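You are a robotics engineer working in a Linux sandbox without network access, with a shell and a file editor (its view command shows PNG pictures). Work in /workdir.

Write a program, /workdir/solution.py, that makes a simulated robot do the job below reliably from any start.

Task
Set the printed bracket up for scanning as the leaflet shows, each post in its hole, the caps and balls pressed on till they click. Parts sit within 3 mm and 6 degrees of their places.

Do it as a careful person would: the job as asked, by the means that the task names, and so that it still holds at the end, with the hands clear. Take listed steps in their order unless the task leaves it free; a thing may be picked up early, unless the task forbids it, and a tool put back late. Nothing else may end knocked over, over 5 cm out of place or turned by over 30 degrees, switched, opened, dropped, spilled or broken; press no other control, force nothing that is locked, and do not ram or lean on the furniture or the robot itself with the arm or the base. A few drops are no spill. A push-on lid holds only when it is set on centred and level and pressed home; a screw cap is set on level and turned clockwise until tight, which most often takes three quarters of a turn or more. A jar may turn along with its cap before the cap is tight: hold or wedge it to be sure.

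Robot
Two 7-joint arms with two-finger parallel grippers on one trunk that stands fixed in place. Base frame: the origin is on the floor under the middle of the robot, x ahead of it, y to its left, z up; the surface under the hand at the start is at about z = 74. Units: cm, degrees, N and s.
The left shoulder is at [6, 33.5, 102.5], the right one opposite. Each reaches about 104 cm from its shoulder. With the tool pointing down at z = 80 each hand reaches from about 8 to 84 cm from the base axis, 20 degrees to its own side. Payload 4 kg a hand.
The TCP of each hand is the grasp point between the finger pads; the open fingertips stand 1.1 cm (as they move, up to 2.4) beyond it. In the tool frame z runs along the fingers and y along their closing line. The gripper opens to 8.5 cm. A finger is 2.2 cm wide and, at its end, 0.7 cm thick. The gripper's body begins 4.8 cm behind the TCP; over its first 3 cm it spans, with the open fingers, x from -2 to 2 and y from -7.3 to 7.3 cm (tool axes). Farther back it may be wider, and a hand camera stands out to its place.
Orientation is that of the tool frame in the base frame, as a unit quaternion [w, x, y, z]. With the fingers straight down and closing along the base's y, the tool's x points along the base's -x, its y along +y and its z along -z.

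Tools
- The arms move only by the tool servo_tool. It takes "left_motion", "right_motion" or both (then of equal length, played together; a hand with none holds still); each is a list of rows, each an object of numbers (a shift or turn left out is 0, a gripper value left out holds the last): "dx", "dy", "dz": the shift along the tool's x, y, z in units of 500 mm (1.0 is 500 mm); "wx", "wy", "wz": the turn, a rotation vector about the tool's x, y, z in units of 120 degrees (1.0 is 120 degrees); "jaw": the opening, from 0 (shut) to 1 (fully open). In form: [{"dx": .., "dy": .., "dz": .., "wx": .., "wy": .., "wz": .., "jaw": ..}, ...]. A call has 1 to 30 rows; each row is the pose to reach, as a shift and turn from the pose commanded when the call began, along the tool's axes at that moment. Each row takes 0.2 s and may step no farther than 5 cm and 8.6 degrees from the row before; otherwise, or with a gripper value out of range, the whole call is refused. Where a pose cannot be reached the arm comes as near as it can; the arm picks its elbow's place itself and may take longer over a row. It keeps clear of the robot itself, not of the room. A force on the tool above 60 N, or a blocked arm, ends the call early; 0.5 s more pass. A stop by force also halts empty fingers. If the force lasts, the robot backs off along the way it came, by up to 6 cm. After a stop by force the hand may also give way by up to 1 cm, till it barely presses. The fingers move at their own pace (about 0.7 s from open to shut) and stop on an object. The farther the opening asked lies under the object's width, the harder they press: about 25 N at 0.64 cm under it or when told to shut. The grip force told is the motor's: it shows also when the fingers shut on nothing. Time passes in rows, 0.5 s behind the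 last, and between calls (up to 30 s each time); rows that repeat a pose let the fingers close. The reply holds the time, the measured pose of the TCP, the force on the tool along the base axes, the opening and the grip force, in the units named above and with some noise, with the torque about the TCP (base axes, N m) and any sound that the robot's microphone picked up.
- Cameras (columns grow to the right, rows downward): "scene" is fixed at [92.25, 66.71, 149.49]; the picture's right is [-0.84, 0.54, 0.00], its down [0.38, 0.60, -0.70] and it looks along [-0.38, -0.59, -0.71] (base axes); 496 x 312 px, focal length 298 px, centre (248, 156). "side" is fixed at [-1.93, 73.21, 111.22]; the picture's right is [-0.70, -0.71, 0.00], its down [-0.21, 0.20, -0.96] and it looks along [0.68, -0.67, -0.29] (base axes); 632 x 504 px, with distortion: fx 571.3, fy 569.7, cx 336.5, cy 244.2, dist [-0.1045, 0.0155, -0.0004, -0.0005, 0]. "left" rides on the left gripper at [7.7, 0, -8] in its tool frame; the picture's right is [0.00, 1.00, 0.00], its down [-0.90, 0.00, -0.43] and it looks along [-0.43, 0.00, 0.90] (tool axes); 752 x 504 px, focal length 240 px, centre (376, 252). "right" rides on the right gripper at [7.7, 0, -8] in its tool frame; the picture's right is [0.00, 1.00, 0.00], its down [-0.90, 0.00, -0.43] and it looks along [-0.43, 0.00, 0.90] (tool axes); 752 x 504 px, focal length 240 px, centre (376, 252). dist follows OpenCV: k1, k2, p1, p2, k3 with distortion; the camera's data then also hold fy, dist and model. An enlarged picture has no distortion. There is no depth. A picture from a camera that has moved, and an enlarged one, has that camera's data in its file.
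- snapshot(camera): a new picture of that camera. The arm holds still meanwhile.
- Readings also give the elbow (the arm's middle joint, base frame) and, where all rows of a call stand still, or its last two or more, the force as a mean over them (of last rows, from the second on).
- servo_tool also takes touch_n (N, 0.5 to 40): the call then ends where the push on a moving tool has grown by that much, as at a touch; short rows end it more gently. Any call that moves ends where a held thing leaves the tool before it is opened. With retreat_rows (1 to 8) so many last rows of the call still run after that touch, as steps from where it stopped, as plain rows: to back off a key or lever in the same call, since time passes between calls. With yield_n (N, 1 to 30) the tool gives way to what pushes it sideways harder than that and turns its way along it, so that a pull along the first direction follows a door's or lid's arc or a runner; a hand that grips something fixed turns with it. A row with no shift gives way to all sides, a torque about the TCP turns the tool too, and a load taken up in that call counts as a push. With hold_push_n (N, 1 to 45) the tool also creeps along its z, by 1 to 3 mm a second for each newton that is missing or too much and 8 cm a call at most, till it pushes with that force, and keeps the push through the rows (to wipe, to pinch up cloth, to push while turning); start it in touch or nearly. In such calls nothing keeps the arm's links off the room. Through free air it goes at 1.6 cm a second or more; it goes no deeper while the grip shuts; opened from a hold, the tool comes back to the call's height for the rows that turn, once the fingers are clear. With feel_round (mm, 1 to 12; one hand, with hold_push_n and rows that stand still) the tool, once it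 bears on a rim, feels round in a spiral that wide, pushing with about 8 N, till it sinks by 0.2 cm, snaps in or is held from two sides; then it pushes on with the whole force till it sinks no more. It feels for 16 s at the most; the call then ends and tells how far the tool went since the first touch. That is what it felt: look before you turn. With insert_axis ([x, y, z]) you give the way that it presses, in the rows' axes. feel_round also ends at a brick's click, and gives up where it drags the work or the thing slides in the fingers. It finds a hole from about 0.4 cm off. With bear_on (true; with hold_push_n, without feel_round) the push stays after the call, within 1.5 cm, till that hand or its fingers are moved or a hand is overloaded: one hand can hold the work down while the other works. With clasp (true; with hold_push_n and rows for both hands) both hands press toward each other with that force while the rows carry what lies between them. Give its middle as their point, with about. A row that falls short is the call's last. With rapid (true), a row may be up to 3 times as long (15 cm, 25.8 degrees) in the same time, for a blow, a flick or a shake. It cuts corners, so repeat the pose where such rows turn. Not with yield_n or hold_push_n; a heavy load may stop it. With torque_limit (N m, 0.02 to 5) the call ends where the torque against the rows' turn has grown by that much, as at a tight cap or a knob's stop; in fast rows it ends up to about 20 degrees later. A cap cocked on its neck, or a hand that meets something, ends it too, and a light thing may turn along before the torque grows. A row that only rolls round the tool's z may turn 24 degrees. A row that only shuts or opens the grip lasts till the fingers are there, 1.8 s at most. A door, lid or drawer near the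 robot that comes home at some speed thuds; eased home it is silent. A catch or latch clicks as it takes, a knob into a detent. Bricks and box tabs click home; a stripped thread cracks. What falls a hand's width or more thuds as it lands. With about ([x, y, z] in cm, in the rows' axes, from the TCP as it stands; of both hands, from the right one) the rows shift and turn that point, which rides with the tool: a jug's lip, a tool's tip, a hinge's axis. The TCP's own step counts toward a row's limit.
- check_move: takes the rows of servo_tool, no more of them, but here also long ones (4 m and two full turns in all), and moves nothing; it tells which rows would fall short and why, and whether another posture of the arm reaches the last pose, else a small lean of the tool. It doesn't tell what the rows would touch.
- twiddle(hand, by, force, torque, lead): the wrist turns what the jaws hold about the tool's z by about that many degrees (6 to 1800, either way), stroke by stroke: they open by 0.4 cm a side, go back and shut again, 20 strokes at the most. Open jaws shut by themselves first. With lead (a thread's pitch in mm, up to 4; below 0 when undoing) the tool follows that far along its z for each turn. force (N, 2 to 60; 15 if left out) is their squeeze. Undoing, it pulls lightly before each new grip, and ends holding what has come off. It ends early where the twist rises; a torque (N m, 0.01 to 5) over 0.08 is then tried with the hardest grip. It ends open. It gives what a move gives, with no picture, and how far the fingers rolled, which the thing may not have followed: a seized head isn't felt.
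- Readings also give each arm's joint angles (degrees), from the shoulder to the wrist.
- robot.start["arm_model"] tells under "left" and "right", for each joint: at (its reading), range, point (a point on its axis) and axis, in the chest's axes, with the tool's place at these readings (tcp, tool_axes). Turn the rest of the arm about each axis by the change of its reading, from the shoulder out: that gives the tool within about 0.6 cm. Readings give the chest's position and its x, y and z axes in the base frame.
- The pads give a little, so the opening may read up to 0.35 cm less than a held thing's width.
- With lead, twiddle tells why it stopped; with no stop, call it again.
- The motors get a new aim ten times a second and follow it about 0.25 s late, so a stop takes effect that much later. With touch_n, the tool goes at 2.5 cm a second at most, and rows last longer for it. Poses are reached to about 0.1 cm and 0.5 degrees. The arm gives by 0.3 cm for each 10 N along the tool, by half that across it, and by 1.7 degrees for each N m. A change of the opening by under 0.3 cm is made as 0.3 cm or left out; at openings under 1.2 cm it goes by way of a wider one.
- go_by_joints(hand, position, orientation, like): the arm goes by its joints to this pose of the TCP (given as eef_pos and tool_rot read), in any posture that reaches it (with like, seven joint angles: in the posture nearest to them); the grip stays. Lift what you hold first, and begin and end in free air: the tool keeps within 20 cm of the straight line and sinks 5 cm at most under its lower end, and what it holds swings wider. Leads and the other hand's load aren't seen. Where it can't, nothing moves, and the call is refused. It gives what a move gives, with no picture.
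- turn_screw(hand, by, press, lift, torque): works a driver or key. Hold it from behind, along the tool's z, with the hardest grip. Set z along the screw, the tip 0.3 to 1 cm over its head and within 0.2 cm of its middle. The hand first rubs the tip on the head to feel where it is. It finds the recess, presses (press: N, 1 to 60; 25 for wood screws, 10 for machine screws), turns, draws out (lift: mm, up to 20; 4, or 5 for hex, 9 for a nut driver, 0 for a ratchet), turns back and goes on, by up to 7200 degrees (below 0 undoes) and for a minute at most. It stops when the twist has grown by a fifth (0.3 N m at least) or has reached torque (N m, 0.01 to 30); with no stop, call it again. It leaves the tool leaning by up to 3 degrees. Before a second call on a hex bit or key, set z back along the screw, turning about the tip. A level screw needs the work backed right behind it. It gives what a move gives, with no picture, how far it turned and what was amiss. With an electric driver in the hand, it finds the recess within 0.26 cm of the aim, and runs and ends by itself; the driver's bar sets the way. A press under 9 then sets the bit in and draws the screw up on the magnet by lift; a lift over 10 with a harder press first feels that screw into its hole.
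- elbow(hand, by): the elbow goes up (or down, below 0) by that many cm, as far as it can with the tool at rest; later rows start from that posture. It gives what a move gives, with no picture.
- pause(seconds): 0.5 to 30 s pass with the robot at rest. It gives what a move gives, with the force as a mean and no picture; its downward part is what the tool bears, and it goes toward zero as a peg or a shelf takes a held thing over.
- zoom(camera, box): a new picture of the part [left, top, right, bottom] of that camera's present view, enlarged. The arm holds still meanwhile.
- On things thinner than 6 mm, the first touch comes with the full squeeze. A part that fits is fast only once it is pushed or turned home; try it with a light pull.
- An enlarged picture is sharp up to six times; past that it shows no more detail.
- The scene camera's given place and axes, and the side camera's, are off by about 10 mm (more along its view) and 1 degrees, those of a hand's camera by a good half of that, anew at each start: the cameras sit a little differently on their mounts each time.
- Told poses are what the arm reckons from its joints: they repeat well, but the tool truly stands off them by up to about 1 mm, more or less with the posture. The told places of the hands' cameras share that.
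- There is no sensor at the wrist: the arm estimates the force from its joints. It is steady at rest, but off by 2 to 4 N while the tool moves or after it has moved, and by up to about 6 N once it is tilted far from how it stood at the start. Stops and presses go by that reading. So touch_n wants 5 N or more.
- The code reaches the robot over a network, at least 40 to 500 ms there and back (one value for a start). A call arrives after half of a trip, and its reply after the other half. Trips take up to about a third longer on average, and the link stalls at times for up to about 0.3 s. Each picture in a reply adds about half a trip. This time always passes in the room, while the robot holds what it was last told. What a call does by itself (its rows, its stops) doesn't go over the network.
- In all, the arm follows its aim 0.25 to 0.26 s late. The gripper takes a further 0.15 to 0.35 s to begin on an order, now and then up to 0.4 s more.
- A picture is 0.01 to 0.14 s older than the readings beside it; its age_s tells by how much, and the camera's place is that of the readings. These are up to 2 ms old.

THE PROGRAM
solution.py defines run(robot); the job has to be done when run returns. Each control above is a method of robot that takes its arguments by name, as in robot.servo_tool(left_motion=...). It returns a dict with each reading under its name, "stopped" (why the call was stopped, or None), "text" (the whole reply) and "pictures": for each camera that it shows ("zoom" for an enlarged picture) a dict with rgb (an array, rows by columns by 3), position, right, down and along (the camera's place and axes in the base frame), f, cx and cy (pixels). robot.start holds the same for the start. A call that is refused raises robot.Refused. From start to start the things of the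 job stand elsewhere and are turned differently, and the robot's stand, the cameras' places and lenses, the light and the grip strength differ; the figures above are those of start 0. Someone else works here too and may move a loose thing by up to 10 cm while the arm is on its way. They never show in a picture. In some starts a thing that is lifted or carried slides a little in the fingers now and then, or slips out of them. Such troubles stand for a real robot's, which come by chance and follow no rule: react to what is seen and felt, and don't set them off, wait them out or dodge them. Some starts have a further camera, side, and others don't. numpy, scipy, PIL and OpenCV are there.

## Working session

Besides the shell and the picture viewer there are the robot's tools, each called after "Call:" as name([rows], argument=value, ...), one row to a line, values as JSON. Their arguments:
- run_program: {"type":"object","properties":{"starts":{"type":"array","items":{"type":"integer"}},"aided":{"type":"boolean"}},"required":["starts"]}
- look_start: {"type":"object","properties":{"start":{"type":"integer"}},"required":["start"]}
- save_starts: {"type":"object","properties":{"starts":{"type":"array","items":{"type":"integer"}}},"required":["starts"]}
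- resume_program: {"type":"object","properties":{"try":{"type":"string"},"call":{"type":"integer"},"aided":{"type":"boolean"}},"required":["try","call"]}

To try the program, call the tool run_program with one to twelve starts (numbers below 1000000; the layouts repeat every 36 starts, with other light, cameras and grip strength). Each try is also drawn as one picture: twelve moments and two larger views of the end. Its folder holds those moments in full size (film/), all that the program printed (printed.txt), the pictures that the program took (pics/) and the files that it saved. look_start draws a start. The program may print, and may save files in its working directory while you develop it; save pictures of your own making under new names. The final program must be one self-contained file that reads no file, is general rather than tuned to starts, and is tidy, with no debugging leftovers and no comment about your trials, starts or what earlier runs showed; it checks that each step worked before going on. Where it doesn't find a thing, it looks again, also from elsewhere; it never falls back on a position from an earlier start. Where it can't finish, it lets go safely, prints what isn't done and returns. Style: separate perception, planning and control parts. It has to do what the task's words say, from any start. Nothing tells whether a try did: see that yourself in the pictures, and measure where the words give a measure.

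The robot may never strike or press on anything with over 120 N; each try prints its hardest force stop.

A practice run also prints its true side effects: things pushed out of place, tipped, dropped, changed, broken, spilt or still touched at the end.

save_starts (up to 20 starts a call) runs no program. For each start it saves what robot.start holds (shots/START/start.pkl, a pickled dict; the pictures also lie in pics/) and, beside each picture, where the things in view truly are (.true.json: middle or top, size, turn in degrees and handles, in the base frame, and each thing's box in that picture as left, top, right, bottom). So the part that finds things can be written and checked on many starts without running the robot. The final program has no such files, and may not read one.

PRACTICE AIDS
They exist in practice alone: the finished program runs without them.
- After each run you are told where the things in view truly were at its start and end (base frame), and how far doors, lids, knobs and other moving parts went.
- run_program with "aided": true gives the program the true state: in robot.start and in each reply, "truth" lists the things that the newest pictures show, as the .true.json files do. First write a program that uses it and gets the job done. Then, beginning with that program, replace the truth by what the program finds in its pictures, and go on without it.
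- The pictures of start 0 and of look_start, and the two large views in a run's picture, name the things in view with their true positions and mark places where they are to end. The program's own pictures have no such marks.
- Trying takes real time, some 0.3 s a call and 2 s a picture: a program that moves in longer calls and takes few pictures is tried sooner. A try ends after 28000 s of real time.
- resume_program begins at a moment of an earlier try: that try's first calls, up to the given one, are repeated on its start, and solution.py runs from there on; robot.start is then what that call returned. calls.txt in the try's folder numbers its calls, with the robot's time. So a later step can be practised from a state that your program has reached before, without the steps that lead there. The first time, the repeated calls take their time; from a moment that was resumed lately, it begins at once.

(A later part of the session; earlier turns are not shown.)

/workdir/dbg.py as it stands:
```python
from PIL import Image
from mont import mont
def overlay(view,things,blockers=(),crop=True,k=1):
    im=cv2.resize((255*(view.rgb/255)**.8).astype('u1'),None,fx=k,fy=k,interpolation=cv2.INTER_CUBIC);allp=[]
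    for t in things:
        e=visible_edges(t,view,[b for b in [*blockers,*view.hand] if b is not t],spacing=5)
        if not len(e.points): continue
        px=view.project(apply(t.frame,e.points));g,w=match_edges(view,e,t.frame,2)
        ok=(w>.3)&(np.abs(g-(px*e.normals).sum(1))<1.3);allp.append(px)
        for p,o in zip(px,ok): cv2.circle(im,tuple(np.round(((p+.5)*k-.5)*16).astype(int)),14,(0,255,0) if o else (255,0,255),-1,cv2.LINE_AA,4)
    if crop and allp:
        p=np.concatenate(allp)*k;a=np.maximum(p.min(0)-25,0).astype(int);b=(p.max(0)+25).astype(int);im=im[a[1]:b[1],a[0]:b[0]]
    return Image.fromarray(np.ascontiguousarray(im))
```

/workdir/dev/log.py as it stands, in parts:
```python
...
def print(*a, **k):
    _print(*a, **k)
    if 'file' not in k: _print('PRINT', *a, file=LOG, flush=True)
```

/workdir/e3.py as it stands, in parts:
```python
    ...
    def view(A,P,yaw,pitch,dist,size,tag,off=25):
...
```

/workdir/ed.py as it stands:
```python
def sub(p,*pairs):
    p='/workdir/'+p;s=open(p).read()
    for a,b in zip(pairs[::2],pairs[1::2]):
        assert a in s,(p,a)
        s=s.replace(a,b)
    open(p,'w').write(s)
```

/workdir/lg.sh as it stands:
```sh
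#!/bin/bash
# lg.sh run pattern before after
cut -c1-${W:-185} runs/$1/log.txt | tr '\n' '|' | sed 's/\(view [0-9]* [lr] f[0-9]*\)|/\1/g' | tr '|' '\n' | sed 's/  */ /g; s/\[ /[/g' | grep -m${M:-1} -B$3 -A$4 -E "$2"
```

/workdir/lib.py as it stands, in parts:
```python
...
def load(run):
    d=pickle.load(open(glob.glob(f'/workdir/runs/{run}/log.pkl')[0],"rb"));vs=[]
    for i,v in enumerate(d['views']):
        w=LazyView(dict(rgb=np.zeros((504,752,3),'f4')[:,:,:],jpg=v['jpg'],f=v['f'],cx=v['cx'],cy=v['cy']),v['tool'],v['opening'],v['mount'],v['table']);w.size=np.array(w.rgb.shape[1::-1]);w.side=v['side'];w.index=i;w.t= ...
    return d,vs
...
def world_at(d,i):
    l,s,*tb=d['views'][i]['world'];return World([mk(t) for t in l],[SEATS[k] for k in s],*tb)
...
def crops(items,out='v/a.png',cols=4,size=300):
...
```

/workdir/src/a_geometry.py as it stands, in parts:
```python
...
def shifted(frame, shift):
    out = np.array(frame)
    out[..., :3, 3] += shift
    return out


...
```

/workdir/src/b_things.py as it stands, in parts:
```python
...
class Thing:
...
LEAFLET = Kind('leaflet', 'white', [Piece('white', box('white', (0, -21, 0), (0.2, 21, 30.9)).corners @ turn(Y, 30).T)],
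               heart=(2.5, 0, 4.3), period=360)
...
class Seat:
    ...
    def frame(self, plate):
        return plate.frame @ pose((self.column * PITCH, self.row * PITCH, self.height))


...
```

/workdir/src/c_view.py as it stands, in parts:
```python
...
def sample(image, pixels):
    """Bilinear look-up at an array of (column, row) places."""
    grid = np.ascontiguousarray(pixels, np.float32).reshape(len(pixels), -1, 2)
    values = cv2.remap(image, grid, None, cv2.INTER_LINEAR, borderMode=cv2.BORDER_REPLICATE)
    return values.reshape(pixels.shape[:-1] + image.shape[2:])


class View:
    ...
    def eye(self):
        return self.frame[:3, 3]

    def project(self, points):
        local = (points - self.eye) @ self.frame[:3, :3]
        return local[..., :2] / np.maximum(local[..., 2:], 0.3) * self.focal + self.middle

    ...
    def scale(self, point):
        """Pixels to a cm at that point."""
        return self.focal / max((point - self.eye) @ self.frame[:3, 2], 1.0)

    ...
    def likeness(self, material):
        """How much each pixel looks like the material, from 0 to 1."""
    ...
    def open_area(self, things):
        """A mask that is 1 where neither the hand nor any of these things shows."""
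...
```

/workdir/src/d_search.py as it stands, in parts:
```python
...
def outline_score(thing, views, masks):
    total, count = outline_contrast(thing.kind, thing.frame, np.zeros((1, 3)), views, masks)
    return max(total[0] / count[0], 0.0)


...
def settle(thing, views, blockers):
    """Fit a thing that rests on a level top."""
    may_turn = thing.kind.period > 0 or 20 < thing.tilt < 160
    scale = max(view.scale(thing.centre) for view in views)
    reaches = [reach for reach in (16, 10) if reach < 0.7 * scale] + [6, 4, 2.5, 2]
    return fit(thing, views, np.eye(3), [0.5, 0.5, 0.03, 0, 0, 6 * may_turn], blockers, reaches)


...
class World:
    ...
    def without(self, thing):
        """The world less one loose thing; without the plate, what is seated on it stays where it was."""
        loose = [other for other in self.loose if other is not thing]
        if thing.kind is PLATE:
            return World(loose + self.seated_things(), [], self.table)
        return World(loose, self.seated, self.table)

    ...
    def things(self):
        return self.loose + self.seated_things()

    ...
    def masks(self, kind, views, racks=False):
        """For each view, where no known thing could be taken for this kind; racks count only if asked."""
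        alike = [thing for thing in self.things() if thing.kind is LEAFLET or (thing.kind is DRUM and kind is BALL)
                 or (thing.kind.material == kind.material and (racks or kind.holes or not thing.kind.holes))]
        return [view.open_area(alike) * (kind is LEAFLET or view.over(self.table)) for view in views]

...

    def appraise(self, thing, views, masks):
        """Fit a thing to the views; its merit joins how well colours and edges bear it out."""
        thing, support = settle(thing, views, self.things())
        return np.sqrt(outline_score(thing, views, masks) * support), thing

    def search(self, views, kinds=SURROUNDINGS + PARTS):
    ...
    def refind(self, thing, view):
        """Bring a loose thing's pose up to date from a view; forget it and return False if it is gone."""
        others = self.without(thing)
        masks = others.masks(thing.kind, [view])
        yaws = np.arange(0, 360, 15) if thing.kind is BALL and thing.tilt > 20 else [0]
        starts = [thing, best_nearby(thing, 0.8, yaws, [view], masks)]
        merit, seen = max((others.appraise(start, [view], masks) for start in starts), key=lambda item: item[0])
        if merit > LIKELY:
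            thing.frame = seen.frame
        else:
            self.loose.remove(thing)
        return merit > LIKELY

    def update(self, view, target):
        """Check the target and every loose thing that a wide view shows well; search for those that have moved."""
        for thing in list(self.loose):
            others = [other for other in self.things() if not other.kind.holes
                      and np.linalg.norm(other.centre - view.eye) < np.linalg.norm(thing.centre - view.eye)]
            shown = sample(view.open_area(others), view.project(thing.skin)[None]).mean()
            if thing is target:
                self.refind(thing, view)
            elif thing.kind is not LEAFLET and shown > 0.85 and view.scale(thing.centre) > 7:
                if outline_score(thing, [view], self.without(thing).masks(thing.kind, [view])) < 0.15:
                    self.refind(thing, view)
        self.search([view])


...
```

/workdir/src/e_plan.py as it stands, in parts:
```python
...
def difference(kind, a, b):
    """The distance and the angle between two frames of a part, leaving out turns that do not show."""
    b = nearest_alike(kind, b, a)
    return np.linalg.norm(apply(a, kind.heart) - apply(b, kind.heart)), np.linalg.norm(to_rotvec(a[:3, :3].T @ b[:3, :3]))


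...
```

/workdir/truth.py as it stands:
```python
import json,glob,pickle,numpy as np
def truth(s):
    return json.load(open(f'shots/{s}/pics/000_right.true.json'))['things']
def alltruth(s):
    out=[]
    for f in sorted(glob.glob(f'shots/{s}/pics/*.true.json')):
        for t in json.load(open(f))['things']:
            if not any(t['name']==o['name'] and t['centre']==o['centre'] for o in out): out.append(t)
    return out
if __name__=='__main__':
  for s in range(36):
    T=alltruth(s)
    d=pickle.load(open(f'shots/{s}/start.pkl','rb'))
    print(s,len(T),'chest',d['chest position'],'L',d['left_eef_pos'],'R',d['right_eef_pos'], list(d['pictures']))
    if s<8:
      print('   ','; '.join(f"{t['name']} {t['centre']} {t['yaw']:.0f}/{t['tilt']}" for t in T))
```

```bash
cd /workdir && for s in 0 2; do echo == $s; W=200 ./lg.sh 011_start$s "SEAT 13" 0 200 | grep -vE "^ t[0-9]+ [lr] n[0-9]+ at" | head -75; done
```

```text
== 0
 view 114 r f1081SEAT 13 ball real 911
 way right cost3.7 tilt30 at[49.1 -25.51 76.87] open4.6 
 view 115 r f240 refind ball [48.58 -25.87 75.4 ] [-0.02 -0.02 0. ] rot[-0. -0. -3.67] merit0.56/0.55
 view 116 r f1320 refind ball [48.57 -25.88 75.4 ] [-0.01 -0.03 -0.02] rot[-0. -0. -2.] merit0.59/0.59
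 t611 r n4 {'touch_n': 8.0} at[49.1 -25.63 76.79] e[-0.02 0.01 -0.06] r0.2 w4.56 g0.1 F[-1.3, 0.0, -2.3]
 view 117 r f1043 refind ball [48.56 -25.92 75.38] GONE merit0.00/0.13
PRINT ball: the ball is not between the fingers
 view 118 r f240 found ball[52.4 -18. 75.4]/76 missing []
SEAT 13 ball real 929
 way right cost3.8 tilt30 at[43.76 -8.46 76.87] open4.6 
 view 119 r f240 refind ball [43.24 -8.1 75.4 ] [0.03 0. -0. ] rot[0. -0. 0.03] merit0.68/0.68
 view 120 r f1320 refind ball [43.27 -8.1 75.4 ] [-0.01 0.01 -0.01] rot[0. -0. 0.17] merit0.78/0.78
 t624 r n4 {'touch_n': 8.0} at[43.84 -8.49 76.76] e[0.06 -0.05 -0.09] r0.4 w4.56 g0.0 F[0.7, -0.1, -0.5]
 view 121 r f1047 refind ball [43.27 -8.09 75.39] [-0.02 -0. -0.02] rot[-0. -0. 21.51] merit0.37/0.40
 view 122 r f240 refind hole plate [62.76 -1.49 75.99] [0.13 0.27 0.01] rot[0. -0. -0.17] merit0.60/0.60
 view 123 r f821 in hand ball [-0.04 0. 0.01] rot[0.09 0.28 -0.12] sup0.74/0.47
 plate [-0. 0.02 -0.01] rot[-0.01 0.02 0.05] sup0.88
 t638 r n13 {'touch_n': 14} at[56.15 4.39 83.21] e[0.06 0.05 2.48] r0.3 w2.76 g24.4 F[-0.5, 0.3, -2.0] stopped in row 7 : TOUCH
 t655 r n3 {'hold_push_n': 14, 'feel_round': 3} at[56.19 4.17 83.25] e[0.04 -0.22 0.04] r0.6 w2.76 g24.9 F[-1.0, 1.7, 6.9] the right tool went since the first touch: [0.01, -0.27, 0.03]
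 t661 r n22 {'touch_n': 36} at[55.68 4.61 79.34] e[-0.41 0.27 0.49] r1.3 w1.75 g24.5 F[-0.8, -0.3, -0.7] heard: snap stopped in row 22 : the held thing left the tool
 view 124 r f1013SEAT 14 ball real 1045
 way None
 BY JOINTS right [52.27 -18.3 98. ] [15. 27.2 -4.1 83.3 2.3 69.6 160.9]
 view 125 r f240 refind ball [52.27 -18.3 75.4 ] GONE merit0.00/0.00
 view 126 r f240 refind ball [52.44 -18.04 75.4 ] [0.05 0.08 -0. ] rot[0. -0. 0.06] merit0.67/0.67
PRINT ball: there is no way to take a ball
 view 127 r f240 found ball[48.6 -25.9 75.4]/76 missing []
SEAT 14 ball real 1180
 way right cost3.6 tilt38 at[52.34 -17.2 76.81] open4.6 
 view 128 r f240 refind ball [52.49 -17.96 75.4 ] [-0.03 -0.14 -0. ] rot[-0. -0. -1.81] merit0.56/0.56
 view 129 r f1289 refind ball [52.46 -18.1 75.4 ] [-0.01 0.02 -0. ] rot[0. 0. 1.67] merit0.63/0.63
 t729 r n4 {'touch_n': 8.0} at[52.29 -17.33 76.76] e[-0.01 -0. -0.05] r0.3 w4.63 g0.0 F[-0.7, -0.7, 0.1]
 view 130 r f1040 refind ball [52.45 -18.08 75.4 ] GONE merit0.00/0.14
PRINT ball: the ball is not between the fingers
 view 131 r f240 found ball[52.5 -18.1 75.4]/76 missing []
SEAT 14 ball real 1197
 way right cost3.6 tilt30 at[52.39 -17.5 76.87] open4.6 
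 view 132 r f240 refind ball [52.49 -18.12 75.4 ] [-0.03 0.05 -0. ] rot[-0. -0. 1.22] merit0.53/0.53
 view 133 r f1310 refind ball [52.46 -18.07 75.4 ] [0.01 0.01 0.01] rot[0. -0. 0.84] merit0.62/0.63
 t739 r n4 {'touch_n': 8.0} at[52.37 -17.53 76.87] e[0.04 -0.08 -0.01] r0.2 w4.63 g0.0 F[0.5, -1.3, -1.2]
 view 134 r f1041 refind ball [52.46 -18.07 75.41] [0.04 -0.03 0.02] rot[0. -0. 21.48] merit0.31/0.35
 view 135 r f240 refind hole plate [62.89 -1.22 76. ] [0.06 -0.14 -0.02] rot[-0. 0. -0.07] merit0.58/0.58
 view 136 r f834 in hand ball [-0.01 0.01 -0. ] rot[0. -0.18 -0.17] sup0.81/0.24
 plate [-0.01 0.01 -0.07] rot[0.01 -0. 0.02] sup0.93
 t752 r n14 {'touch_n': 14} at[60.56 -10.96 87.25] e[0.14 -0.07 2.59] r0.3 w2.76 g24.8 F[-0.4, 0.4, -1.0] stopped in row 7 : TOUCH
 t770 r n3 {'hold_push_n': 14, 'feel_round': 3} at[60.69 -10.92 87.25] e[0.13 0.04 0. ] r1.0 w2.76 g24.8 F[1.6, 0.5, 5.5] the right tool went since the first touch: [0.18, 0.03, 0.01]
 t774 r n22 {'touch_n': 36} at[61.09 -10.79 85.8 ] e[0.67 0.1 2.95] r2.5 w2.64 g24.4 F[0.8, 0.4, 1.4] stopped in row 21 : TOUCH
PRINT ball: 46 is not a number from 0.5 to 40
 view 137 r f240SEAT 14 ball real 1298
 view 138 r f240 refind hole plate [62.95 -1.36 75.98] [0.03 -0.03 -0.02] rot[0. -0. -0.07] merit0.58/0.58
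 view 139 r f835 in hand ball [1.05 -0.02 -0.93] rot[-0.02 -4.76 -0.13] sup0.33/0.93
 plate [-0.02 0.01 -0.02] rot[0. 0. 0.02] sup0.95
 view 140 r f240 refind hole plate [62.98 -1.39 75.96] [-0.01 0.09 -0.01] rot[0. -0. 0.08] merit0.60/0.60
 view 141 r f730 in hand ball [0.01 -0. -0. ] rot[0.01 -0.4 -0.26] sup0.94/0.93
 plate [0.01 -0. -0.02] rot[0.01 -0. -0.03] sup0.94
 t786 r n13 {'touch_n': 14} at[60.54 -10.9 84.93] e[0.28 -0.06 1.57] r0.8 w2.64 g24.4 F[2.8, 0.9, -1.0] stopped in row 12 : TOUCH
 t789 r n17 {'touch_n': 36} at[60.23 -11.43 82.74] e[-0.03 -0.59 1.21] r0.8 w0.0 g18.8 F[1.7, -2.5, -0.2] stopped in row 13 : the held thing left the tool
PRINT ball: 46 is not a number from 0.5 to 40
 view 142 r f240PRINT seated 14 real 1334
== 2
 view 107 l f1045SEAT 13 ball real 912
 way right cost3.6 tilt38 at[74.07 -18.49 76.81] open4.6 
 view 108 r f240 refind ball [74.26 -17.74 75.4 ] [-0.04 0.01 -0. ] rot[0. 0. -2.19] merit0.75/0.72
 view 109 r f1421 refind ball [74.23 -17.73 75.4 ] [-0.02 0.01 -0.04] rot[-0. 0. -1.51] merit0.80/0.78
 t606 r n4 {'touch_n': 8.0} at[73.98 -18.42 76.75] e[0.04 0.03 -0.02] r0.2 w4.64 g0.0 F[-1.3, -0.5, -0.9]
 view 110 r f910 refind ball [74.21 -17.72 75.36] [-0.01 -0.02 -0.01] rot[-0. 0. -0.08] merit0.77/0.77
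 view 111 r f240 refind hole plate [40.66 9.58 75.99] [0.18 -0.02 0.02] rot[0. 0. 0.16] merit0.46/0.46
 view 112 r f562 in hand ball [0.02 0.01 0.01] rot[0.1 -0.21 -0.32] sup0.77/0.16
 plate [-0.02 0.02 -0.03] rot[-0.02 -0.01 -0.01] sup0.93
 t621 r n14 {'touch_n': 14} at[35.38 13.01 82.28] e[-0. 0.04 1.67] r0.1 w2.75 g29.9 F[-1.1, -0.6, -0.8] heard: snap stopped in row 11 : TOUCH
 view 113 r f881SEAT 14 ball real 958
 way right cost3.4 tilt38 at[57.1 -26.58 76.81] open4.6 
 view 114 r f240 refind ball [57.23 -27.34 75.4 ] [0.4 0.09 -0. ] rot[0. -0. 136.18] merit0.58/0.69
 view 115 r f1442 refind ball [57.62 -27.25 75.4 ] [0.01 -0. -0.02] rot[-0. 0. 0.78] merit0.83/0.83
 way right cost3.6 tilt45 at[57.14 -27.99 76.72] open4.6 
 view 116 r f240 refind ball [57.63 -27.26 75.37] [0.02 0.08 -0. ] rot[-0. 0. 0.02] merit0.60/0.57
 view 117 r f1231 refind ball [57.64 -27.18 75.37] [-0.03 -0.02 0.01] rot[-0. -0. -1.09] merit0.68/0.69
 t643 r n4 {'touch_n': 8.0} at[57.08 -27.89 76.71] e[-0.03 0.03 -0.03] r0.1 w4.61 g0.1 F[-2.7, -0.9, 0.4]
 view 118 r f1057 refind ball [57.62 -27.2 75.39] GONE merit0.23/0.24
PRINT ball: the ball is not between the fingers
 view 119 r f240 found ball[57.7 -27.2 75.4]/76 missing []
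SEAT 14 ball real 983
 way right cost4.3 tilt45 at[56.97 -27.74 76.72] open4.6 
 view 120 r f240 refind ball [57.65 -27.17 75.4 ] [0.02 -0.02 -0. ] rot[-0. 0. -0.17] merit0.63/0.62
 view 121 r f1225 refind ball [57.67 -27.19 75.4 ] [-0.03 -0.01 0.01] rot[-0. -0. 15.99] merit0.72/0.74
 way right cost3.6 tilt45 at[57.14 -27.94 76.72] open4.6 
 view 122 r f240 refind ball [57.64 -27.2 75.41] [-0.04 0.01 -0. ] rot[-0. -0. 0.54] merit0.62/0.62
 view 123 r f1226 refind ball [57.61 -27.19 75.41] [-0.02 -0.02 -0.02] rot[0. 0. 0.03] merit0.70/0.70
 t657 r n4 {'touch_n': 8.0} at[57.08 -27.91 76.69] e[-0.01 0.04 -0.01] r0.2 w4.61 g0.0 F[-2.7, -0.7, 1.5]
 view 124 r f1055 refind ball [57.59 -27.21 75.39] GONE merit0.22/0.24
PRINT ball: the ball is not between the fingers
 view 125 r f240 found ball[57.6 -27.2 75.4]/76 missing []
SEAT 14 ball real 1001
 way right cost4.3 tilt45 at[56.96 -27.73 76.72] open4.6 
 view 126 r f240 refind ball [57.63 -27.16 75.4 ] [-0.02 -0.09 -0. ] rot[0. -0. 14.91] merit0.59/0.61
 view 127 r f1222 refind ball [57.61 -27.25 75.4 ] [-0.01 0.03 -0.03] rot[0. -0. 0.81] merit0.71/0.71
 way right cost3.6 tilt45 at[57.11 -27.95 76.72] open4.6 
 view 128 r f240 refind ball [57.6 -27.22 75.37] [0.03 0.05 0. ] rot[0. -0. -0.11] merit0.62/0.56
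 view 129 r f1229 refind ball [57.64 -27.17 75.37] [-0.04 -0.03 0. ] rot[0. 0. 0.81] merit0.70/0.70
 t671 r n4 {'touch_n': 8.0} at[57.17 -27.96 76.68] e[0.06 -0.02 -0.04] r0.4 w4.61 g0.1 F[-2.5, -1.4, 0.3]
 view 130 r f1056 refind ball [57.6 -27.2 75.37] GONE merit0.20/0.21
PRINT ball: the ball is not between the fingers
 view 131 r f240 found ball[57.6 -27.2 75.4]/76 missing []
SEAT 14 ball real 1020
 way right cost4.2 tilt45 at[56.95 -27.73 76.72] open4.6 
 view 132 r f240 refind ball [57.62 -27.15 75.4 ] [0.03 -0.06 -0. ] rot[0. -0. 15.43] merit0.65/0.66
 view 133 r f1223 refind ball [57.65 -27.21 75.4 ] [-0.03 0.01 0. ] rot[0. 0. -0.53] merit0.72/0.73
 way right cost3.6 tilt45 at[57.12 -27.94 76.72] open4.6 
 view 134 r f240 refind ball [57.62 -27.21 75.4 ] [0.02 0.04 -0. ] rot[0. -0. 0.14] merit0.60/0.59
 view 135 r f1229 refind ball [57.64 -27.17 75.4 ] [-0.02 -0.02 0. ] rot[-0. 0. -0.4] merit0.70/0.70
 t686 r n4 {'touch_n': 8.0} at[57.17 -27.9 76.75] e[0.06 0.01 0.03] r0.3 w4.61 g0.1 F[-2.8, -0.8, 1.9]
 view 136 r f1055 refind ball [57.62 -27.19 75.4 ] GONE merit0.18/0.19
PRINT ball: the ball is not between the fingers
 view 137 r f240 found ball[57.6 -27.2 75.4]/76 missing []
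PRINT seated 14 real 1040
```

```bash
cd /workdir && for s in 4 5; do echo == $s; W=200 ./lg.sh 011_start$s "SEAT 13" 0 200 | grep -vE "^ t[0-9]+ [lr] n[0-9]+ at" | grep -v "n4 {'touch_n': 8"| head -62; done
```

```text
== 4
 view 100 r f957SEAT 13 ball real 809
 way right cost3.5 tilt38 at[66.33 -19.3 76.81] open4.6 
 view 101 r f240 refind ball [66.54 -18.56 75.4 ] [-0.12 -0.05 -0. ] rot[0. -0. 0.47] merit0.61/0.61
 view 102 r f1243 refind ball [66.43 -18.61 75.4 ] [-0.03 0.03 -0.06] rot[-0. 0. -4.48] merit0.80/0.80
 view 103 r f1025 refind ball [66.39 -18.58 75.34] [0.01 0.03 0.02] rot[0. 0. 21.28] merit0.55/0.57
 view 104 r f240 refind hole plate [72.93 3.15 76.02] [-0.01 -0.01 -0.01] rot[-0. 0. 0.15] merit0.53/0.53
 view 105 r f821 in hand ball [-0.03 0.07 0.02] rot[-0. -0.06 -0.17] sup0.81/0.11
 plate [-0.01 -0. -0.01] rot[-0.01 0.01 -0.01] sup0.92
 t594 r n14 {'touch_n': 14} at[78.57 -2.18 83.31] e[0.16 0.05 2.6 ] r0.7 w2.75 g32.1 F[1.7, 0.3, -0.9] stopped in row 9 : TOUCH
 t612 r n3 {'hold_push_n': 14, 'feel_round': 3} at[78.61 -2.55 83.33] e[0.04 -0.37 0.02] r0.5 w2.75 g31.6 F[1.7, 1.5, 7.2] the right tool went since the first touch: [0.07, -0.29, 0.02]
 t617 r n22 {'touch_n': 36} at[79.61 -2.23 81.76] e[1.2 -0. 2.83] r2.4 w2.73 g32.0 F[1.9, -1.8, 1.8] stops so far: 1 stopped in row 22 : the arm was blocked
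PRINT ball: 46 is not a number from 0.5 to 40
 view 106 r f240SEAT 13 ball real 929
 view 107 r f240 refind hole plate [72.91 3.14 76.02] [-0.01 0.02 0. ] rot[-0. 0. -0.07] merit0.52/0.52
 view 108 r f822 in hand ball [0.28 -0. -0.17] rot[0.02 0.07 -0.02] sup0.46/0.22
 plate [-0.01 0. 0.01] rot[-0.01 -0. 0.03] sup0.93
 t627 r n14 {'touch_n': 14} at[78.53 -2.13 81.9 ] e[0.31 0.06 1.42] r1.2 w2.73 g31.7 F[-0.5, 0.6, 3.1] stops so far: 1 stopped in row 14 : TOUCH
 t631 r n16 {'touch_n': 36} at[78.66 -1.91 81.7 ] e[0.44 0.28 3. ] r1.9 w2.68 g32.6 F[-5.0, -4.2, 30.1] stops so far: 1
PRINT ball: 46 is not a number from 0.5 to 40
 view 109 r f240SEAT 13 ball real 963
 view 110 r f240 refind hole plate [72.9 3.16 76.02] [-0. -0.03 -0.01] rot[-0. -0. 0.02] merit0.53/0.53
 view 111 r f806 in hand ball [0.11 -0. -0.32] rot[0.02 -0.25 -0.21] sup0.64/0.34
 plate [-0.01 0.01 -0.02] rot[-0.01 0.01 -0.01] sup0.93
 t643 r n14 {'touch_n': 14} at[78.52 -1.98 81.72] e[0.28 0.09 1.58] r0.9 w2.68 g31.9 F[2.8, -1.1, -0.5] stops so far: 1 stopped in row 14 : TOUCH
 t647 r n17 {'touch_n': 36} at[78.84 -1.92 81.47] e[0.6 0.15 3.15] r2.1 w2.64 g31.4 F[-5.4, -3.7, 32.8] stops so far: 1
PRINT ball: 46 is not a number from 0.5 to 40
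 view 112 r f240SEAT 13 ball real 998
 view 113 r f240 refind hole plate [72.9 3.14 76.01] [-0.01 0.02 -0.01] rot[0. 0. -0.05] merit0.54/0.54
 view 114 r f784 in hand ball [0.13 -0. -0.18] rot[-0.02 -0.1 -0.07] sup0.83/0.33
 plate [-0.01 0.01 -0.03] rot[0.01 0.02 -0.01] sup0.97
 t659 r n14 {'touch_n': 14} at[78.81 -2.19 81.46] e[0.39 -0.01 1.57] r1.2 w2.64 g31.9 F[0.7, 1.4, 0.4] stops so far: 1 stopped in row 14 : TOUCH
 t663 r n16 {'touch_n': 36} at[79.14 -2.1 81.43] e[0.72 0.08 3.17] r2.3 w2.64 g31.6 F[-1.7, -1.4, 31.8] stops so far: 1
PRINT ball: 46 is not a number from 0.5 to 40
 view 115 r f240PRINT seated 13 real 1030
== 5
 view 108 r f1010SEAT 13 ball real 813
 way right cost3.6 tilt38 at[43.55 -17.42 76.81] open4.6 
 view 109 r f240 refind ball [43.41 -16.66 75.4 ] [-0.05 -0.01 -0. ] rot[0. 0. 0.77] merit0.65/0.65
 view 110 r f1284 refind ball [43.37 -16.68 75.4 ] [-0.03 0.03 -0.04] rot[0. 0. -0.35] merit0.75/0.75
 view 111 r f1090 refind ball [43.34 -16.65 75.36] [0.01 0.02 0.02] rot[0. 0. 26.44] merit0.52/0.54
 view 112 r f240 refind hole plate [52.34 1.53 75.98] [-0. -0.01 -0. ] rot[-0. -0. 0.03] merit0.60/0.60
 view 113 r f866 in hand ball [-0.03 0.01 0.03] rot[-0.01 0.07 -0.06] sup0.78/0.29
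 plate [-0. -0.01 -0.02] rot[0. -0. -0.06] sup0.92
 t562 r n14 {'touch_n': 14} at[48.41 -5.56 83.35] e[0.06 0.01 2.66] r0.2 w2.76 g22.1 F[0.8, 0.1, -0.3] stopped in row 6 : TOUCH
 t580 r n3 {'hold_push_n': 14, 'feel_round': 3} at[48.45 -5.38 83.36] e[0.04 0.18 0.01] r0.6 w2.76 g21.6 F[-2.2, -2.3, 6.5] the right tool went since the first touch: [0.02, 0.21, 0.01]
 t585 r n22 {'touch_n': 36} at[48.55 -5.56 79.87] e[0.2 0.01 0.91] r1.1 w1.75 g22.0 F[-2.8, -4.3, 24.8]
PRINT ball: 46 is not a number from 0.5 to 40
 view 114 r f240SEAT 13 ball real 933
PRINT ball: the ball is not in the fingers
 view 115 r f240SEAT 13 ball real 938
 way right cost3.4 tilt38 at[74.86 -43.94 76.81] open4.6 
 view 116 r f240 refind ball [75.45 -43.45 75.4 ] [-0.01 0.05 -0. ] rot[-0. -0. 2.43] merit0.71/0.71
 view 117 r f1442 refind ball [75.45 -43.4 75.4 ] [0.01 -0.04 -0.02] rot[-0. -0. 6.41] merit0.82/0.79
 view 118 r f930 refind ball [75.45 -43.44 75.39] [0.01 0.02 -0.01] rot[0. -0. 0.07] merit0.74/0.74
 view 119 r f240 refind hole plate [52.33 1.52 75.98] [0.01 -0.01 0.01] rot[0. 0. -0.01] merit0.49/0.49
 view 120 r f575 in hand ball [0.02 0.01 0.01] rot[0.04 -0.59 -0.22] sup0.78/0.22
 plate [0.02 -0. 0.02] rot[-0. 0. -0.05] sup0.96
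 t619 r n14 {'touch_n': 14} at[46.91 -3.83 82.42] e[0.06 0.03 1.67] r0.6 w2.76 g21.6 F[0.5, -0.8, 1.2] stopped in row 11 : TOUCH
 t623 r n17 {'touch_n': 36} at[46.84 -3.7 79.74] e[-0.01 0.16 0.72] r0.4 w1.75 g21.6 F[-3.0, -0.3, 15.0] heard: snap
 view 121 r f842SEAT 14 ball real 999
 way right cost3.5 tilt38 at[73.18 -26.48 76.81] open4.6 
 view 122 r f240 refind ball [73.63 -25.85 75.4 ] [0.09 0.08 -0. ] rot[0. 0. -151.08] merit0.62/0.73
 found ball[98.7 -39.5 75.4]/76 missing []
 view 123 r f1436 refind ball [73.72 -25.77 75.4 ] [-0. -0.01 0. ] rot[-0. 0. -5.76] merit0.79/0.79
 way right cost5.3 tilt10 at[73.76 -25.57 76.79] open4.6 
 view 124 r f240 refind ball [73.71 -25.78 75.4 ] [-0.01 -0.01 -0. ] rot[0. -0. 1.4] merit0.67/0.67
 view 125 r f1407 refind ball [73.7 -25.79 75.4 ] [-0.02 0.03 -0.03] rot[-0. -0. 1.55] merit0.76/0.76
 view 126 r f1020 refind ball [73.68 -25.76 75.38] GONE merit0.31/0.18
PRINT ball: the ball is not between the fingers
 view 127 r f240 found ball[73.7 -25.7 75.4]/76 missing []
SEAT 14 ball real 1021
 way right cost5.1 tilt20 at[73.79 -25.31 76.87] open4.6 
 view 128 r f240 refind ball [73.72 -25.74 75.4 ] [-0.01 -0.02 -0. ] rot[-0. -0. 0.56] merit0.61/0.61
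 view 129 r f1378 refind ball [73.7 -25.76 75.4 ] [0. 0.01 -0.02] rot[0. -0. 0.15] merit0.67/0.67
 view 130 r f1088 refind ball [73.71 -25.76 75.39] [-0.01 -0.01 -0.04] rot[0. -0. 18.3] merit0.45/0.45
 BY JOINTS right [60.64 -2.57 89.06] [2.9 53.5 -2.4 81.1 -65. 66. 108.1]
 view 131 r f240 refind hole plate [52.34 1.52 75.99] [-0.08 -0.03 0. ] rot[-0. -0. -0.05] merit0.61/0.61
 view 132 r f797 in hand ball [0.01 0.01 0.03] rot[-0. -0.56 0.12] sup0.70/0.31
 plate [0. -0. 0.04] rot[-0. 0.01 -0.05] sup0.91
 t675 r n14 {'touch_n': 14} at[60.64 -2.6 87.24] e[0.1 0.05 2.63] r0.4 w2.76 g22.1 F[0.4, -0.1, -1.5] stopped in row 8 : TOUCH
 t692 r n3 {'hold_push_n': 14, 'feel_round': 3} at[60.54 -2.82 87.23] e[-0.1 -0.22 -0.01] r0.8 w2.71 g22.2 F[1.4, 1.5, 8.0] the right tool went since the first touch: [-0.03, -0.18, 0.0]
 t697 r n22 {'touch_n': 36} at[60.98 -2.89 83.57] e[0.44 -0.24 0.74] r1.3 w1.85 g21.9 F[3.9, -1.5, 15.5] heard: snap
 view 133 r f1008SEAT 15 ball real 1136
 way None
 view 134 r f240 refind ball [98.67 -39.53 75.4 ] GONE merit0.00/0.00
PRINT ball: there is no way to take a ball
 view 135 r f240 found ball[34.4 17. 75.4]/76 missing []
SEAT 15 ball real 1187
 way left cost3.5 tilt38 at[34.57 16.24 76.81] open4.6 
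 view 136 l f240 refind ball [34.44 17. 75.4 ] [0.24 -0.17 -0. ] rot[0. -0. -0.21] merit0.71/0.72
 view 137 l f1191 refind ball [34.69 16.83 75.4 ] [-0.01 0.06 -0.04] rot[-0. -0. -0.76] merit0.85/0.85
 view 138 l f997 refind ball [34.68 16.89 75.36] GONE merit0.16/0.22
PRINT ball: the ball is not between the fingers
 view 139 l f240 found ball[34.7 16.8 75.4]/76 missing []
SEAT 15 ball real 1208
 way left cost3.5 tilt38 at[34.82 16.08 76.81] open4.6 
 view 140 l f240 refind ball [34.69 16.84 75.4 ] [0.03 0. -0. ] rot[-0. -0. -0.87] merit0.71/0.71
```

```bash
cd /workdir && cat > /tmp/x.py <<'E'
exec(open('/workdir/lib.py').read())
crops([('011_start2',i,'ball') for i in (108,109,110,112,115,121,123,124)]+[('011_start5',i,'ball') for i in (109,110,111,113,116,117,118,120)],size=360)
E
python /tmp/x.py
```

```text
(no output)
```

View /workdir/v/a.png

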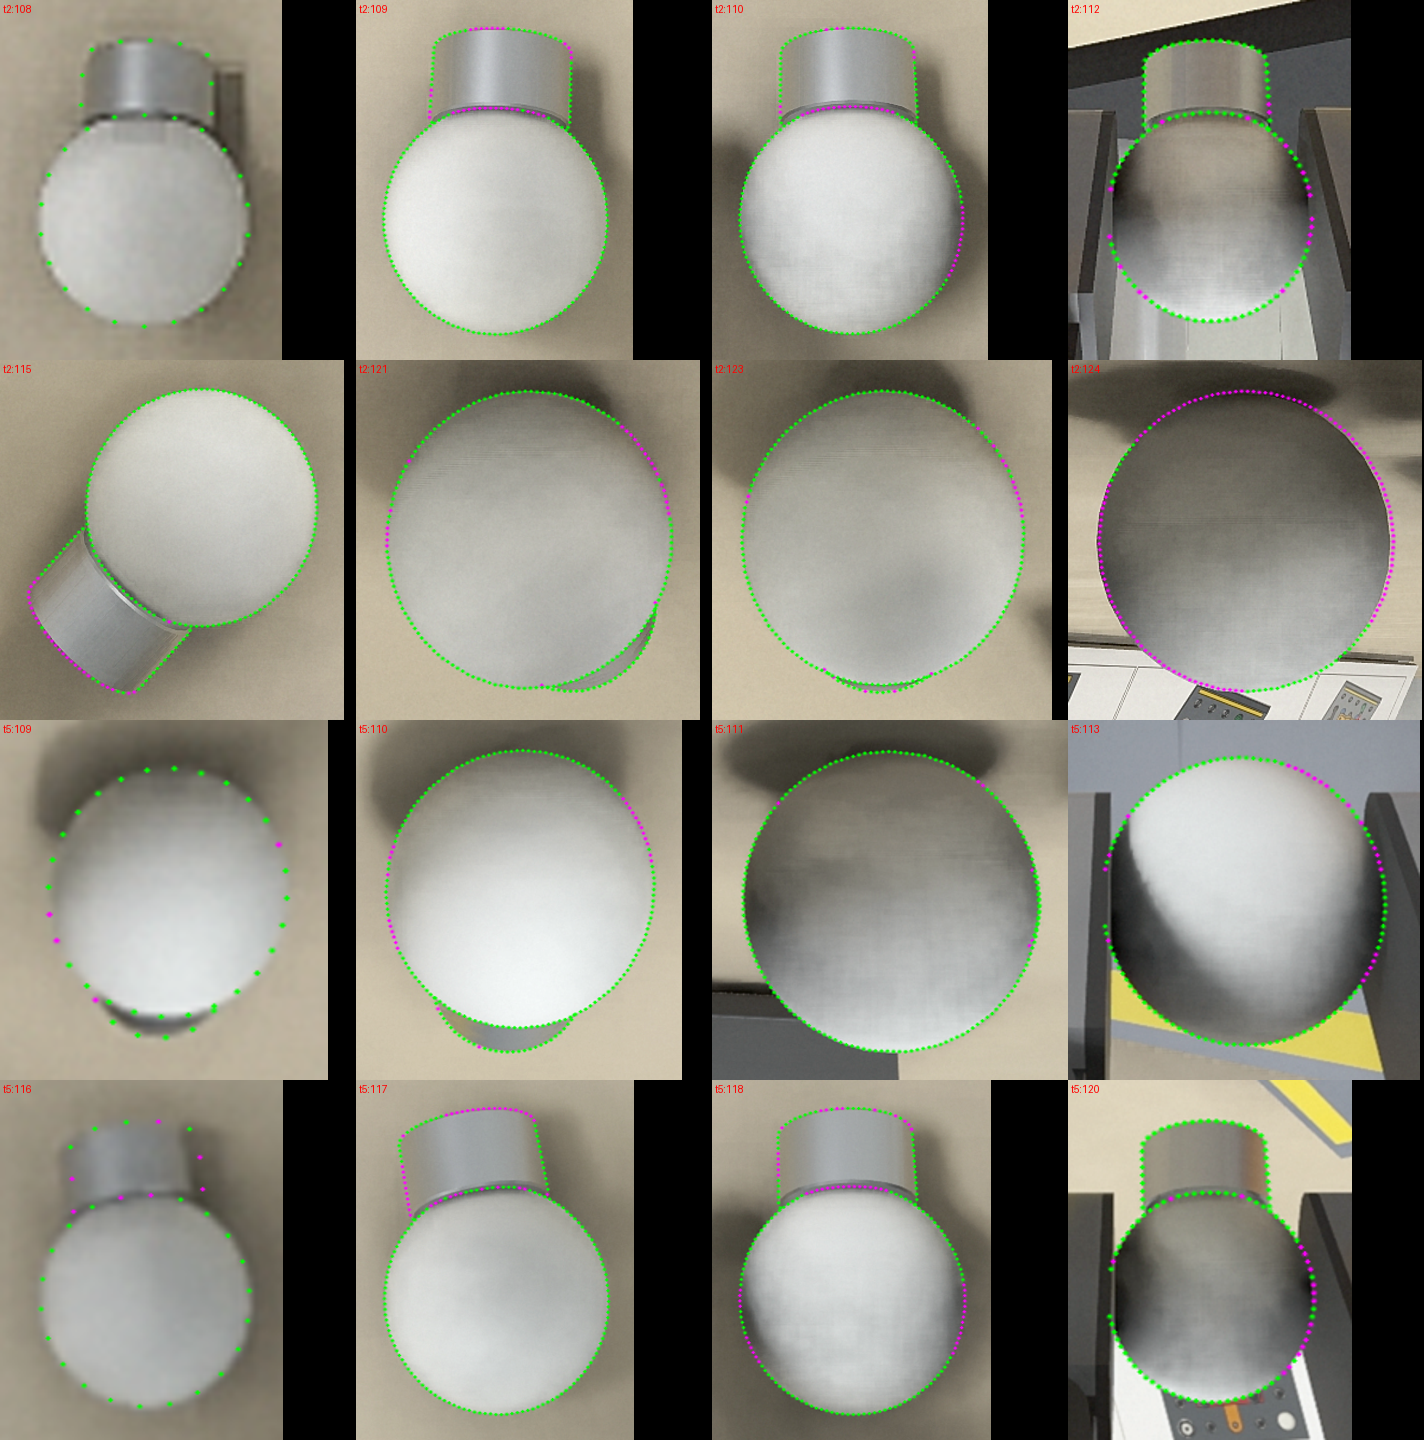

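```bash
cd /workdir && grep -nE "left the tool|thud|PRINT" runs/009*/log.txt runs/01[01]*/log.txt | grep -v "ball" | grep -v "File\|Trace" | sed 's/runs\///; s/log.txt://; s/  */ /g' | cut -c1-200; cat > /tmp/x.py <<'E'
exec(open('/workdir/lib.py').read())
items=[]
for r in ('011_start0','011_start2','011_start3'):
    d,vs=load(r)
    items+=[(r,e[1],'long stem') for e in d['events'] if e[0]=='refind' and e[2][0]=='long stem'][:7]
items=sorted(set(items))
crops(items,size=260,cols=6)
E
python /tmp/x.py
```

```text
010_start0/398:PRINT long stem: there is no way to take a long stem
010_start0/403:PRINT long stem: there is no way to take a long stem
010_start0/408:PRINT long stem: there is no way to take a long stem
010_start0/413:PRINT long stem: there is no way to take a long stem
010_start0/416:PRINT seated 12 real 1115
010_start1/66: t143 r n16 at[ 63.98 -11.63 81.95] e[-0.01 0.11 0.01] r0.5 w0.0 g27.6 F[-2.2, -3.9, 1.9] stopped in row 16 : the held thing left the tool
010_start1/67:PRINT rest post: the rest post is not in the fingers
010_start1/277:PRINT cap: the cap did not go into its seat
010_start1/294:PRINT cap: the cap did not go into its seat
010_start1/311:PRINT cap: the cap did not go into its seat
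010_start1/356:PRINT cap: the cap does not show in the fingers
010_start1/371:PRINT cap: the cap does not show in the fingers
010_start1/416:PRINT target drum: the target drum did not go into its seat
010_start1/432:PRINT target drum: the target drum did not go into its seat
010_start1/448:PRINT target drum: the target drum did not go into its seat
010_start1/464:PRINT target drum: the target drum did not go into its seat
010_start1/467:PRINT seated 9 real 968
010_start2/358:PRINT long stem: there is no way to take a long stem
010_start2/363:PRINT long stem: there is no way to take a long stem
010_start2/368:PRINT long stem: there is no way to take a long stem
010_start2/373:PRINT long stem: there is no way to take a long stem
010_start2/376:PRINT seated 11 real 1169
011_start0/463: t661 r n22 {'touch_n': 36} at[55.68 4.61 79.34] e[-0.41 0.27 0.49] r1.3 w1.75 g24.5 F[-0.8, -0.3, -0.7] heard: snap stopped in row 22 : the held thing left the tool
011_start0/538: t789 r n17 {'touch_n': 36} at[ 60.23 -11.43 82.74] e[-0.03 -0.59 1.21] r0.8 w0.0 g18.8 F[1.7, -2.5, -0.2] stopped in row 13 : the held thing left the tool
011_start0/542:PRINT seated 14 real 1334
011_start1/293:PRINT target drum: the target drum did not go into its seat
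011_start1/309:PRINT target drum: the target drum did not go into its seat
011_start1/325:PRINT target drum: the target drum did not go into its seat
011_start1/341:PRINT target drum: the target drum did not go into its seat
011_start1/344:PRINT seated 9 real 728
011_start2/377:PRINT long stem: there is no way to take a long stem
011_start2/517:PRINT seated 14 real 1040
011_start3/379:PRINT long stem: no long stem is in sight
011_start3/489:PRINT seated 13 real 948
011_start4/449:PRINT seated 13 real 1030
011_start5/100: t176 l n3 at[52.96 7.65 80.4 ] e[ 0.07 -0.04 -0.01] r0.2 w0.79 g21.9 F[1.0, 0.4, 1.4] stopped in row 3 : the held thing left the tool
011_start5/105:PRINT rest post: the rest post does not show in the fingers
011_start5/110:PRINT rest post: the rest post is not in the fingers
011_start5/580:PRINT seated 15 real 1232
```

View /workdir/v/a.png

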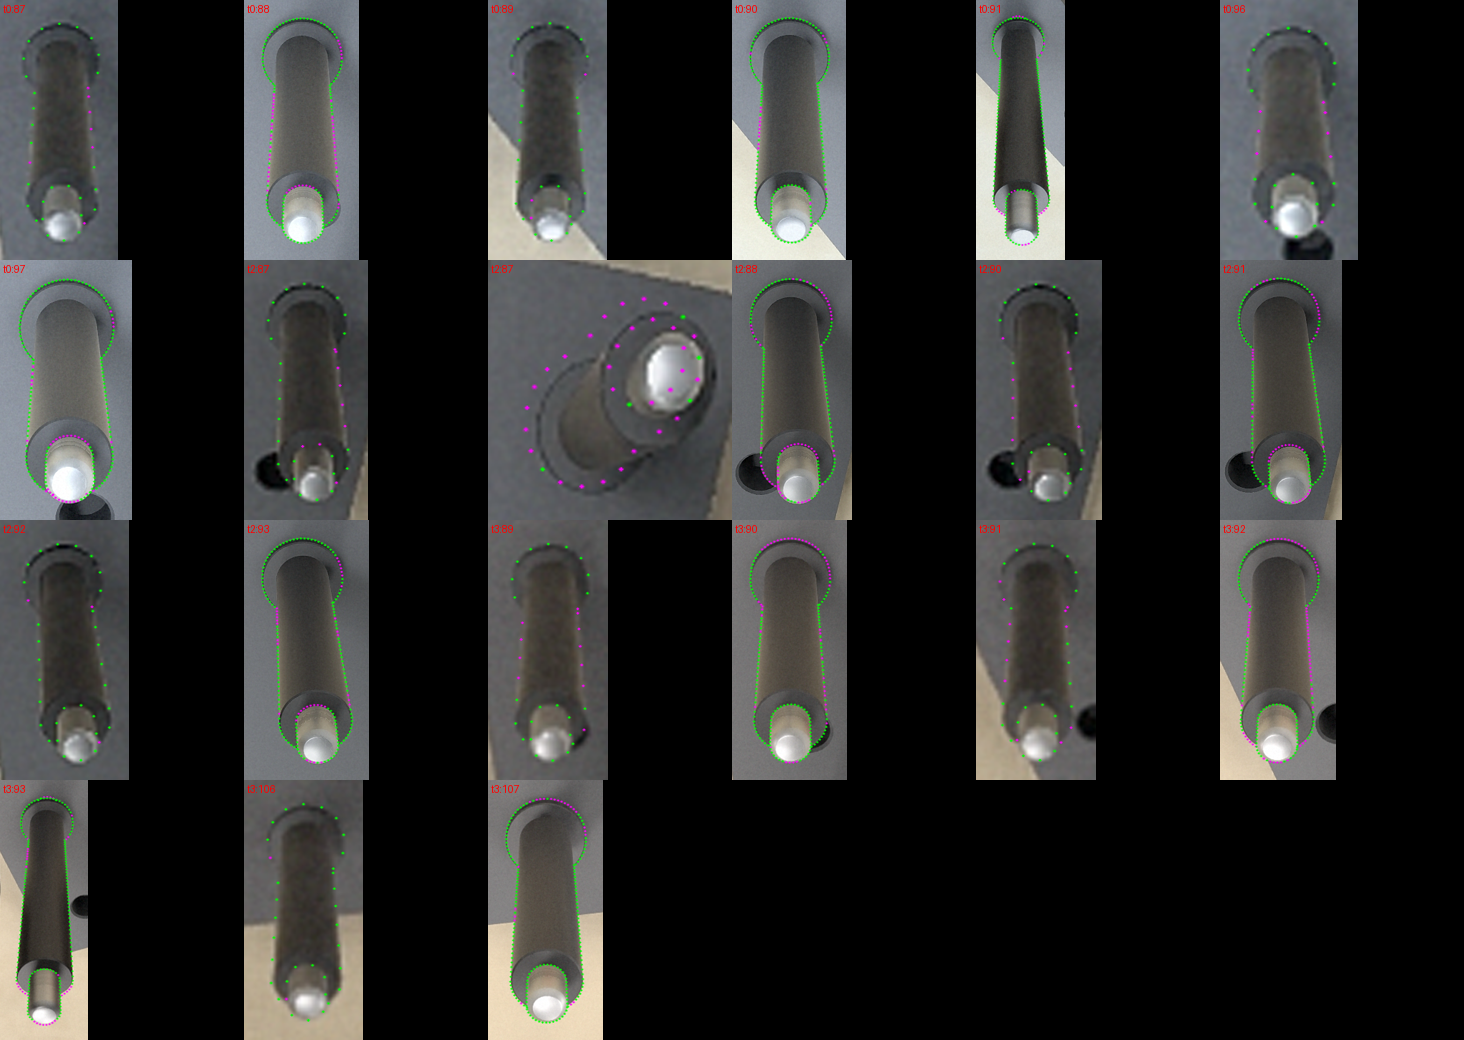

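```bash
cd /workdir && python - <<'E'
from ed import sub
sub('src/d_search.py',
'''    def appraise(self, thing, views, masks):
        """Fit a thing to the views; its merit joins how well colours and edges bear it out."""
        thing, support = settle(thing, views, self.things())
        return np.sqrt(outline_score(thing, views, masks) * support), thing
''','''    def appraise(self, thing, views, masks, trust=0.0):
        """Fit a thing to the views; its merit joins how well edges and colours bear it out, or trust for the colours."""
        thing, support = settle(thing, views, self.things())
        return np.sqrt(max(outline_score(thing, views, masks), trust) * support), thing
''',
'''        merit, seen = max((others.appraise(start, [view], masks) for start in starts), key=lambda item: item[0])
''','''        merit, seen = max((others.appraise(start, [view], masks, 0.22) for start in starts), key=lambda item: item[0])
''',
'''            shown = sample(view.open_area(others), view.project(thing.skin)[None]).mean()
            if thing is target:
                self.refind(thing, view)
            elif thing.kind is not LEAFLET and shown > 0.85 and view.scale(thing.centre) > 7:
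                if outline_score(thing, [view], self.without(thing).masks(thing.kind, [view])) < 0.15:
                    self.refind(thing, view)
''','''            pixels = view.project(0.7 * thing.skin + 0.3 * thing.centre)[None]
            shown, bare = (sample(image, pixels).mean() for image in (view.open_area(others), view.likeness('table')))
            in_plain_sight = thing.kind is not LEAFLET and shown > 0.85 and view.scale(thing.centre) > 6
            if thing is target or (in_plain_sight and bare > 0.6):
                self.refind(thing, view)
''')
open('src/d_search.py','a').write('''

def find_on_seat(world, seat, view):
    """Fit a part that should stand on its seat, or nearly; None if it doesn't show there."""
    thing, others = Thing(seat.kind, seat.frame(world.plate)), world.things()
    starts = [(0, [0.1, 0.1, 0.1, 1, 1, 1]), (seat.kind.entry, [0.4, 0.4, 0.4, 8, 8, 3])]
    fits = [fit(Thing(seat.kind, shifted(thing.frame, height * Z)), [view], np.eye(3), spread, others,
                reaches=(20, 14, 9, 6, 4, 2.5, 2)) for height, spread in starts]
    thing, support = fits[1] if fits[1][1] > fits[0][1] + 0.1 else fits[0]
    return thing if support > 0.45 else None
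''')
E
cat > tseat.py <<'E'
exec(open('/workdir/lib.py').read())
import collections
R=collections.defaultdict(list)
S=[];oldfit=fit
def fit(*a,**k):
    x=oldfit(*a,**k);S.append(x[1]);return x
for r in sys.argv[1:]:
    d,vs=load(r);n=0
    for i,v in enumerate(d['views']):
        if v['world'] and len(v['world'][1])>n:
            n=len(v['world'][1]);W=world_at(d,i);seat=W.seated.pop();view=vs[i]
            t=find_on_seat(W,seat,view)
            if t: s,a=difference(seat.kind,seat.frame(W.plate),t.frame);e=t.frame[:3,3]-seat.frame(W.plate)[:3,3]
            R[seat.kind.name].append(f"{S[-2]:.2f}/{S[-1]:.2f}:".replace('0.','.')+(f"{np.linalg.norm(e[:2]):.2f},{e[2]:+.2f},{a:.0f}".replace('0.','.') if t else f'NONE({r[-1]}:{i})'))
            view._maps.clear();[view.__dict__.pop(k,None) for k in ('smooth','tints')]
for k in R: print(k,*R[k],sep='  ')
E
python tseat.py 011_start{0,1,2,3,4,5}
```

```text
rest post  .96/.96:.06,+.06,0  .93/.27:.05,+.00,0  .94/.12:.06,+.00,0  .95/.94:.01,+.06,0  .96/.96:.08,+.00,0  .92/.24:.06,+.04,0  .86/.52:.05,-.03,0  .86/.32:.06,-.01,0  .95/.95:.05,+.01,0  .94/.94:.02,-.04,0  .93/.93:.06,-.05,0  .96/.96:.05,+.01,0  .95/.95:.03,+.01,0  .96/.90:.04,+.00,0  .87/.30:.05,+.01,0  .93/.94:.02,-.00,0  .93/.93:.04,+.02,0  .94/.94:.02,+.05,0
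clamp post  .40/.21:NONE(0:39)  .37/.20:NONE(0:46)  .35/.21:NONE(1:39)  .62/.15:.05,+.02,0  .64/.09:.06,+.01,0  .59/.07:.01,-.05,0  .45/.28:.02,-.00,0  .47/.33:.01,-.00,0  .20/.22:NONE(4:39)  .23/.20:NONE(4:46)  .60/.11:.09,+.03,0  .62/.56:.02,-.01,0
bracket  .94/.95:.03,+.03,0  .95/.96:.06,+.05,0  .88/.88:.11,+.11,0  .95/.95:.08,+.04,0  .88/.88:.05,+.03,0  .97/.97:.03,+.02,0
strap  .93/.94:.08,-.05,0  .94/.83:.05,-.04,0  .92/.89:.04,-.02,0  .93/.31:.05,-.02,0  .96/.96:.07,-.01,0  .84/.63:.09,-.02,0
cap  .83/.25:.04,-.00,0  .89/.26:.05,-.04,0  .91/.87:.02,-.04,0  .89/.86:.01,-.05,0  .93/.30:.07,-.05,0  .88/.23:.07,-.05,0  .79/.26:.10,-.08,0  .92/.90:.01,-.07,1  .89/.38:.02,-.06,0  .75/.16:.09,-.02,0  .77/.22:.08,-.03,0  .87/.22:.02,-.03,0
target drum  .95/.18:.05,-.02,0  .94/.15:.03,+.00,0  .91/.18:.02,+.03,0  .85/.83:.06,+.02,1  .84/.14:.13,-.02,0
short stem  .90/.49:.05,-.01,0  .86/.45:.07,+.01,0  .85/.69:.02,+.00,0  .93/.89:.03,+.03,0  .82/.34:.06,+.02,0
long stem  .96/.67:.05,-.02,0  .86/.21:.19,-.04,0  .95/.67:.05,-.02,0  .73/.52:.03,-.04,0  .74/.32:.57,+.05,3  .95/.72:.02,-.04,0  .90/.51:.05,-.02,0  .96/.63:.04,-.03,0  .93/.62:.08,-.02,0  .94/.62:.02,-.01,0
ball  .96/.96:.03,-.01,0  .93/.13:.05,+.00,0  .92/.06:.03,-.00,0  .93/.95:.02,+.03,0
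```

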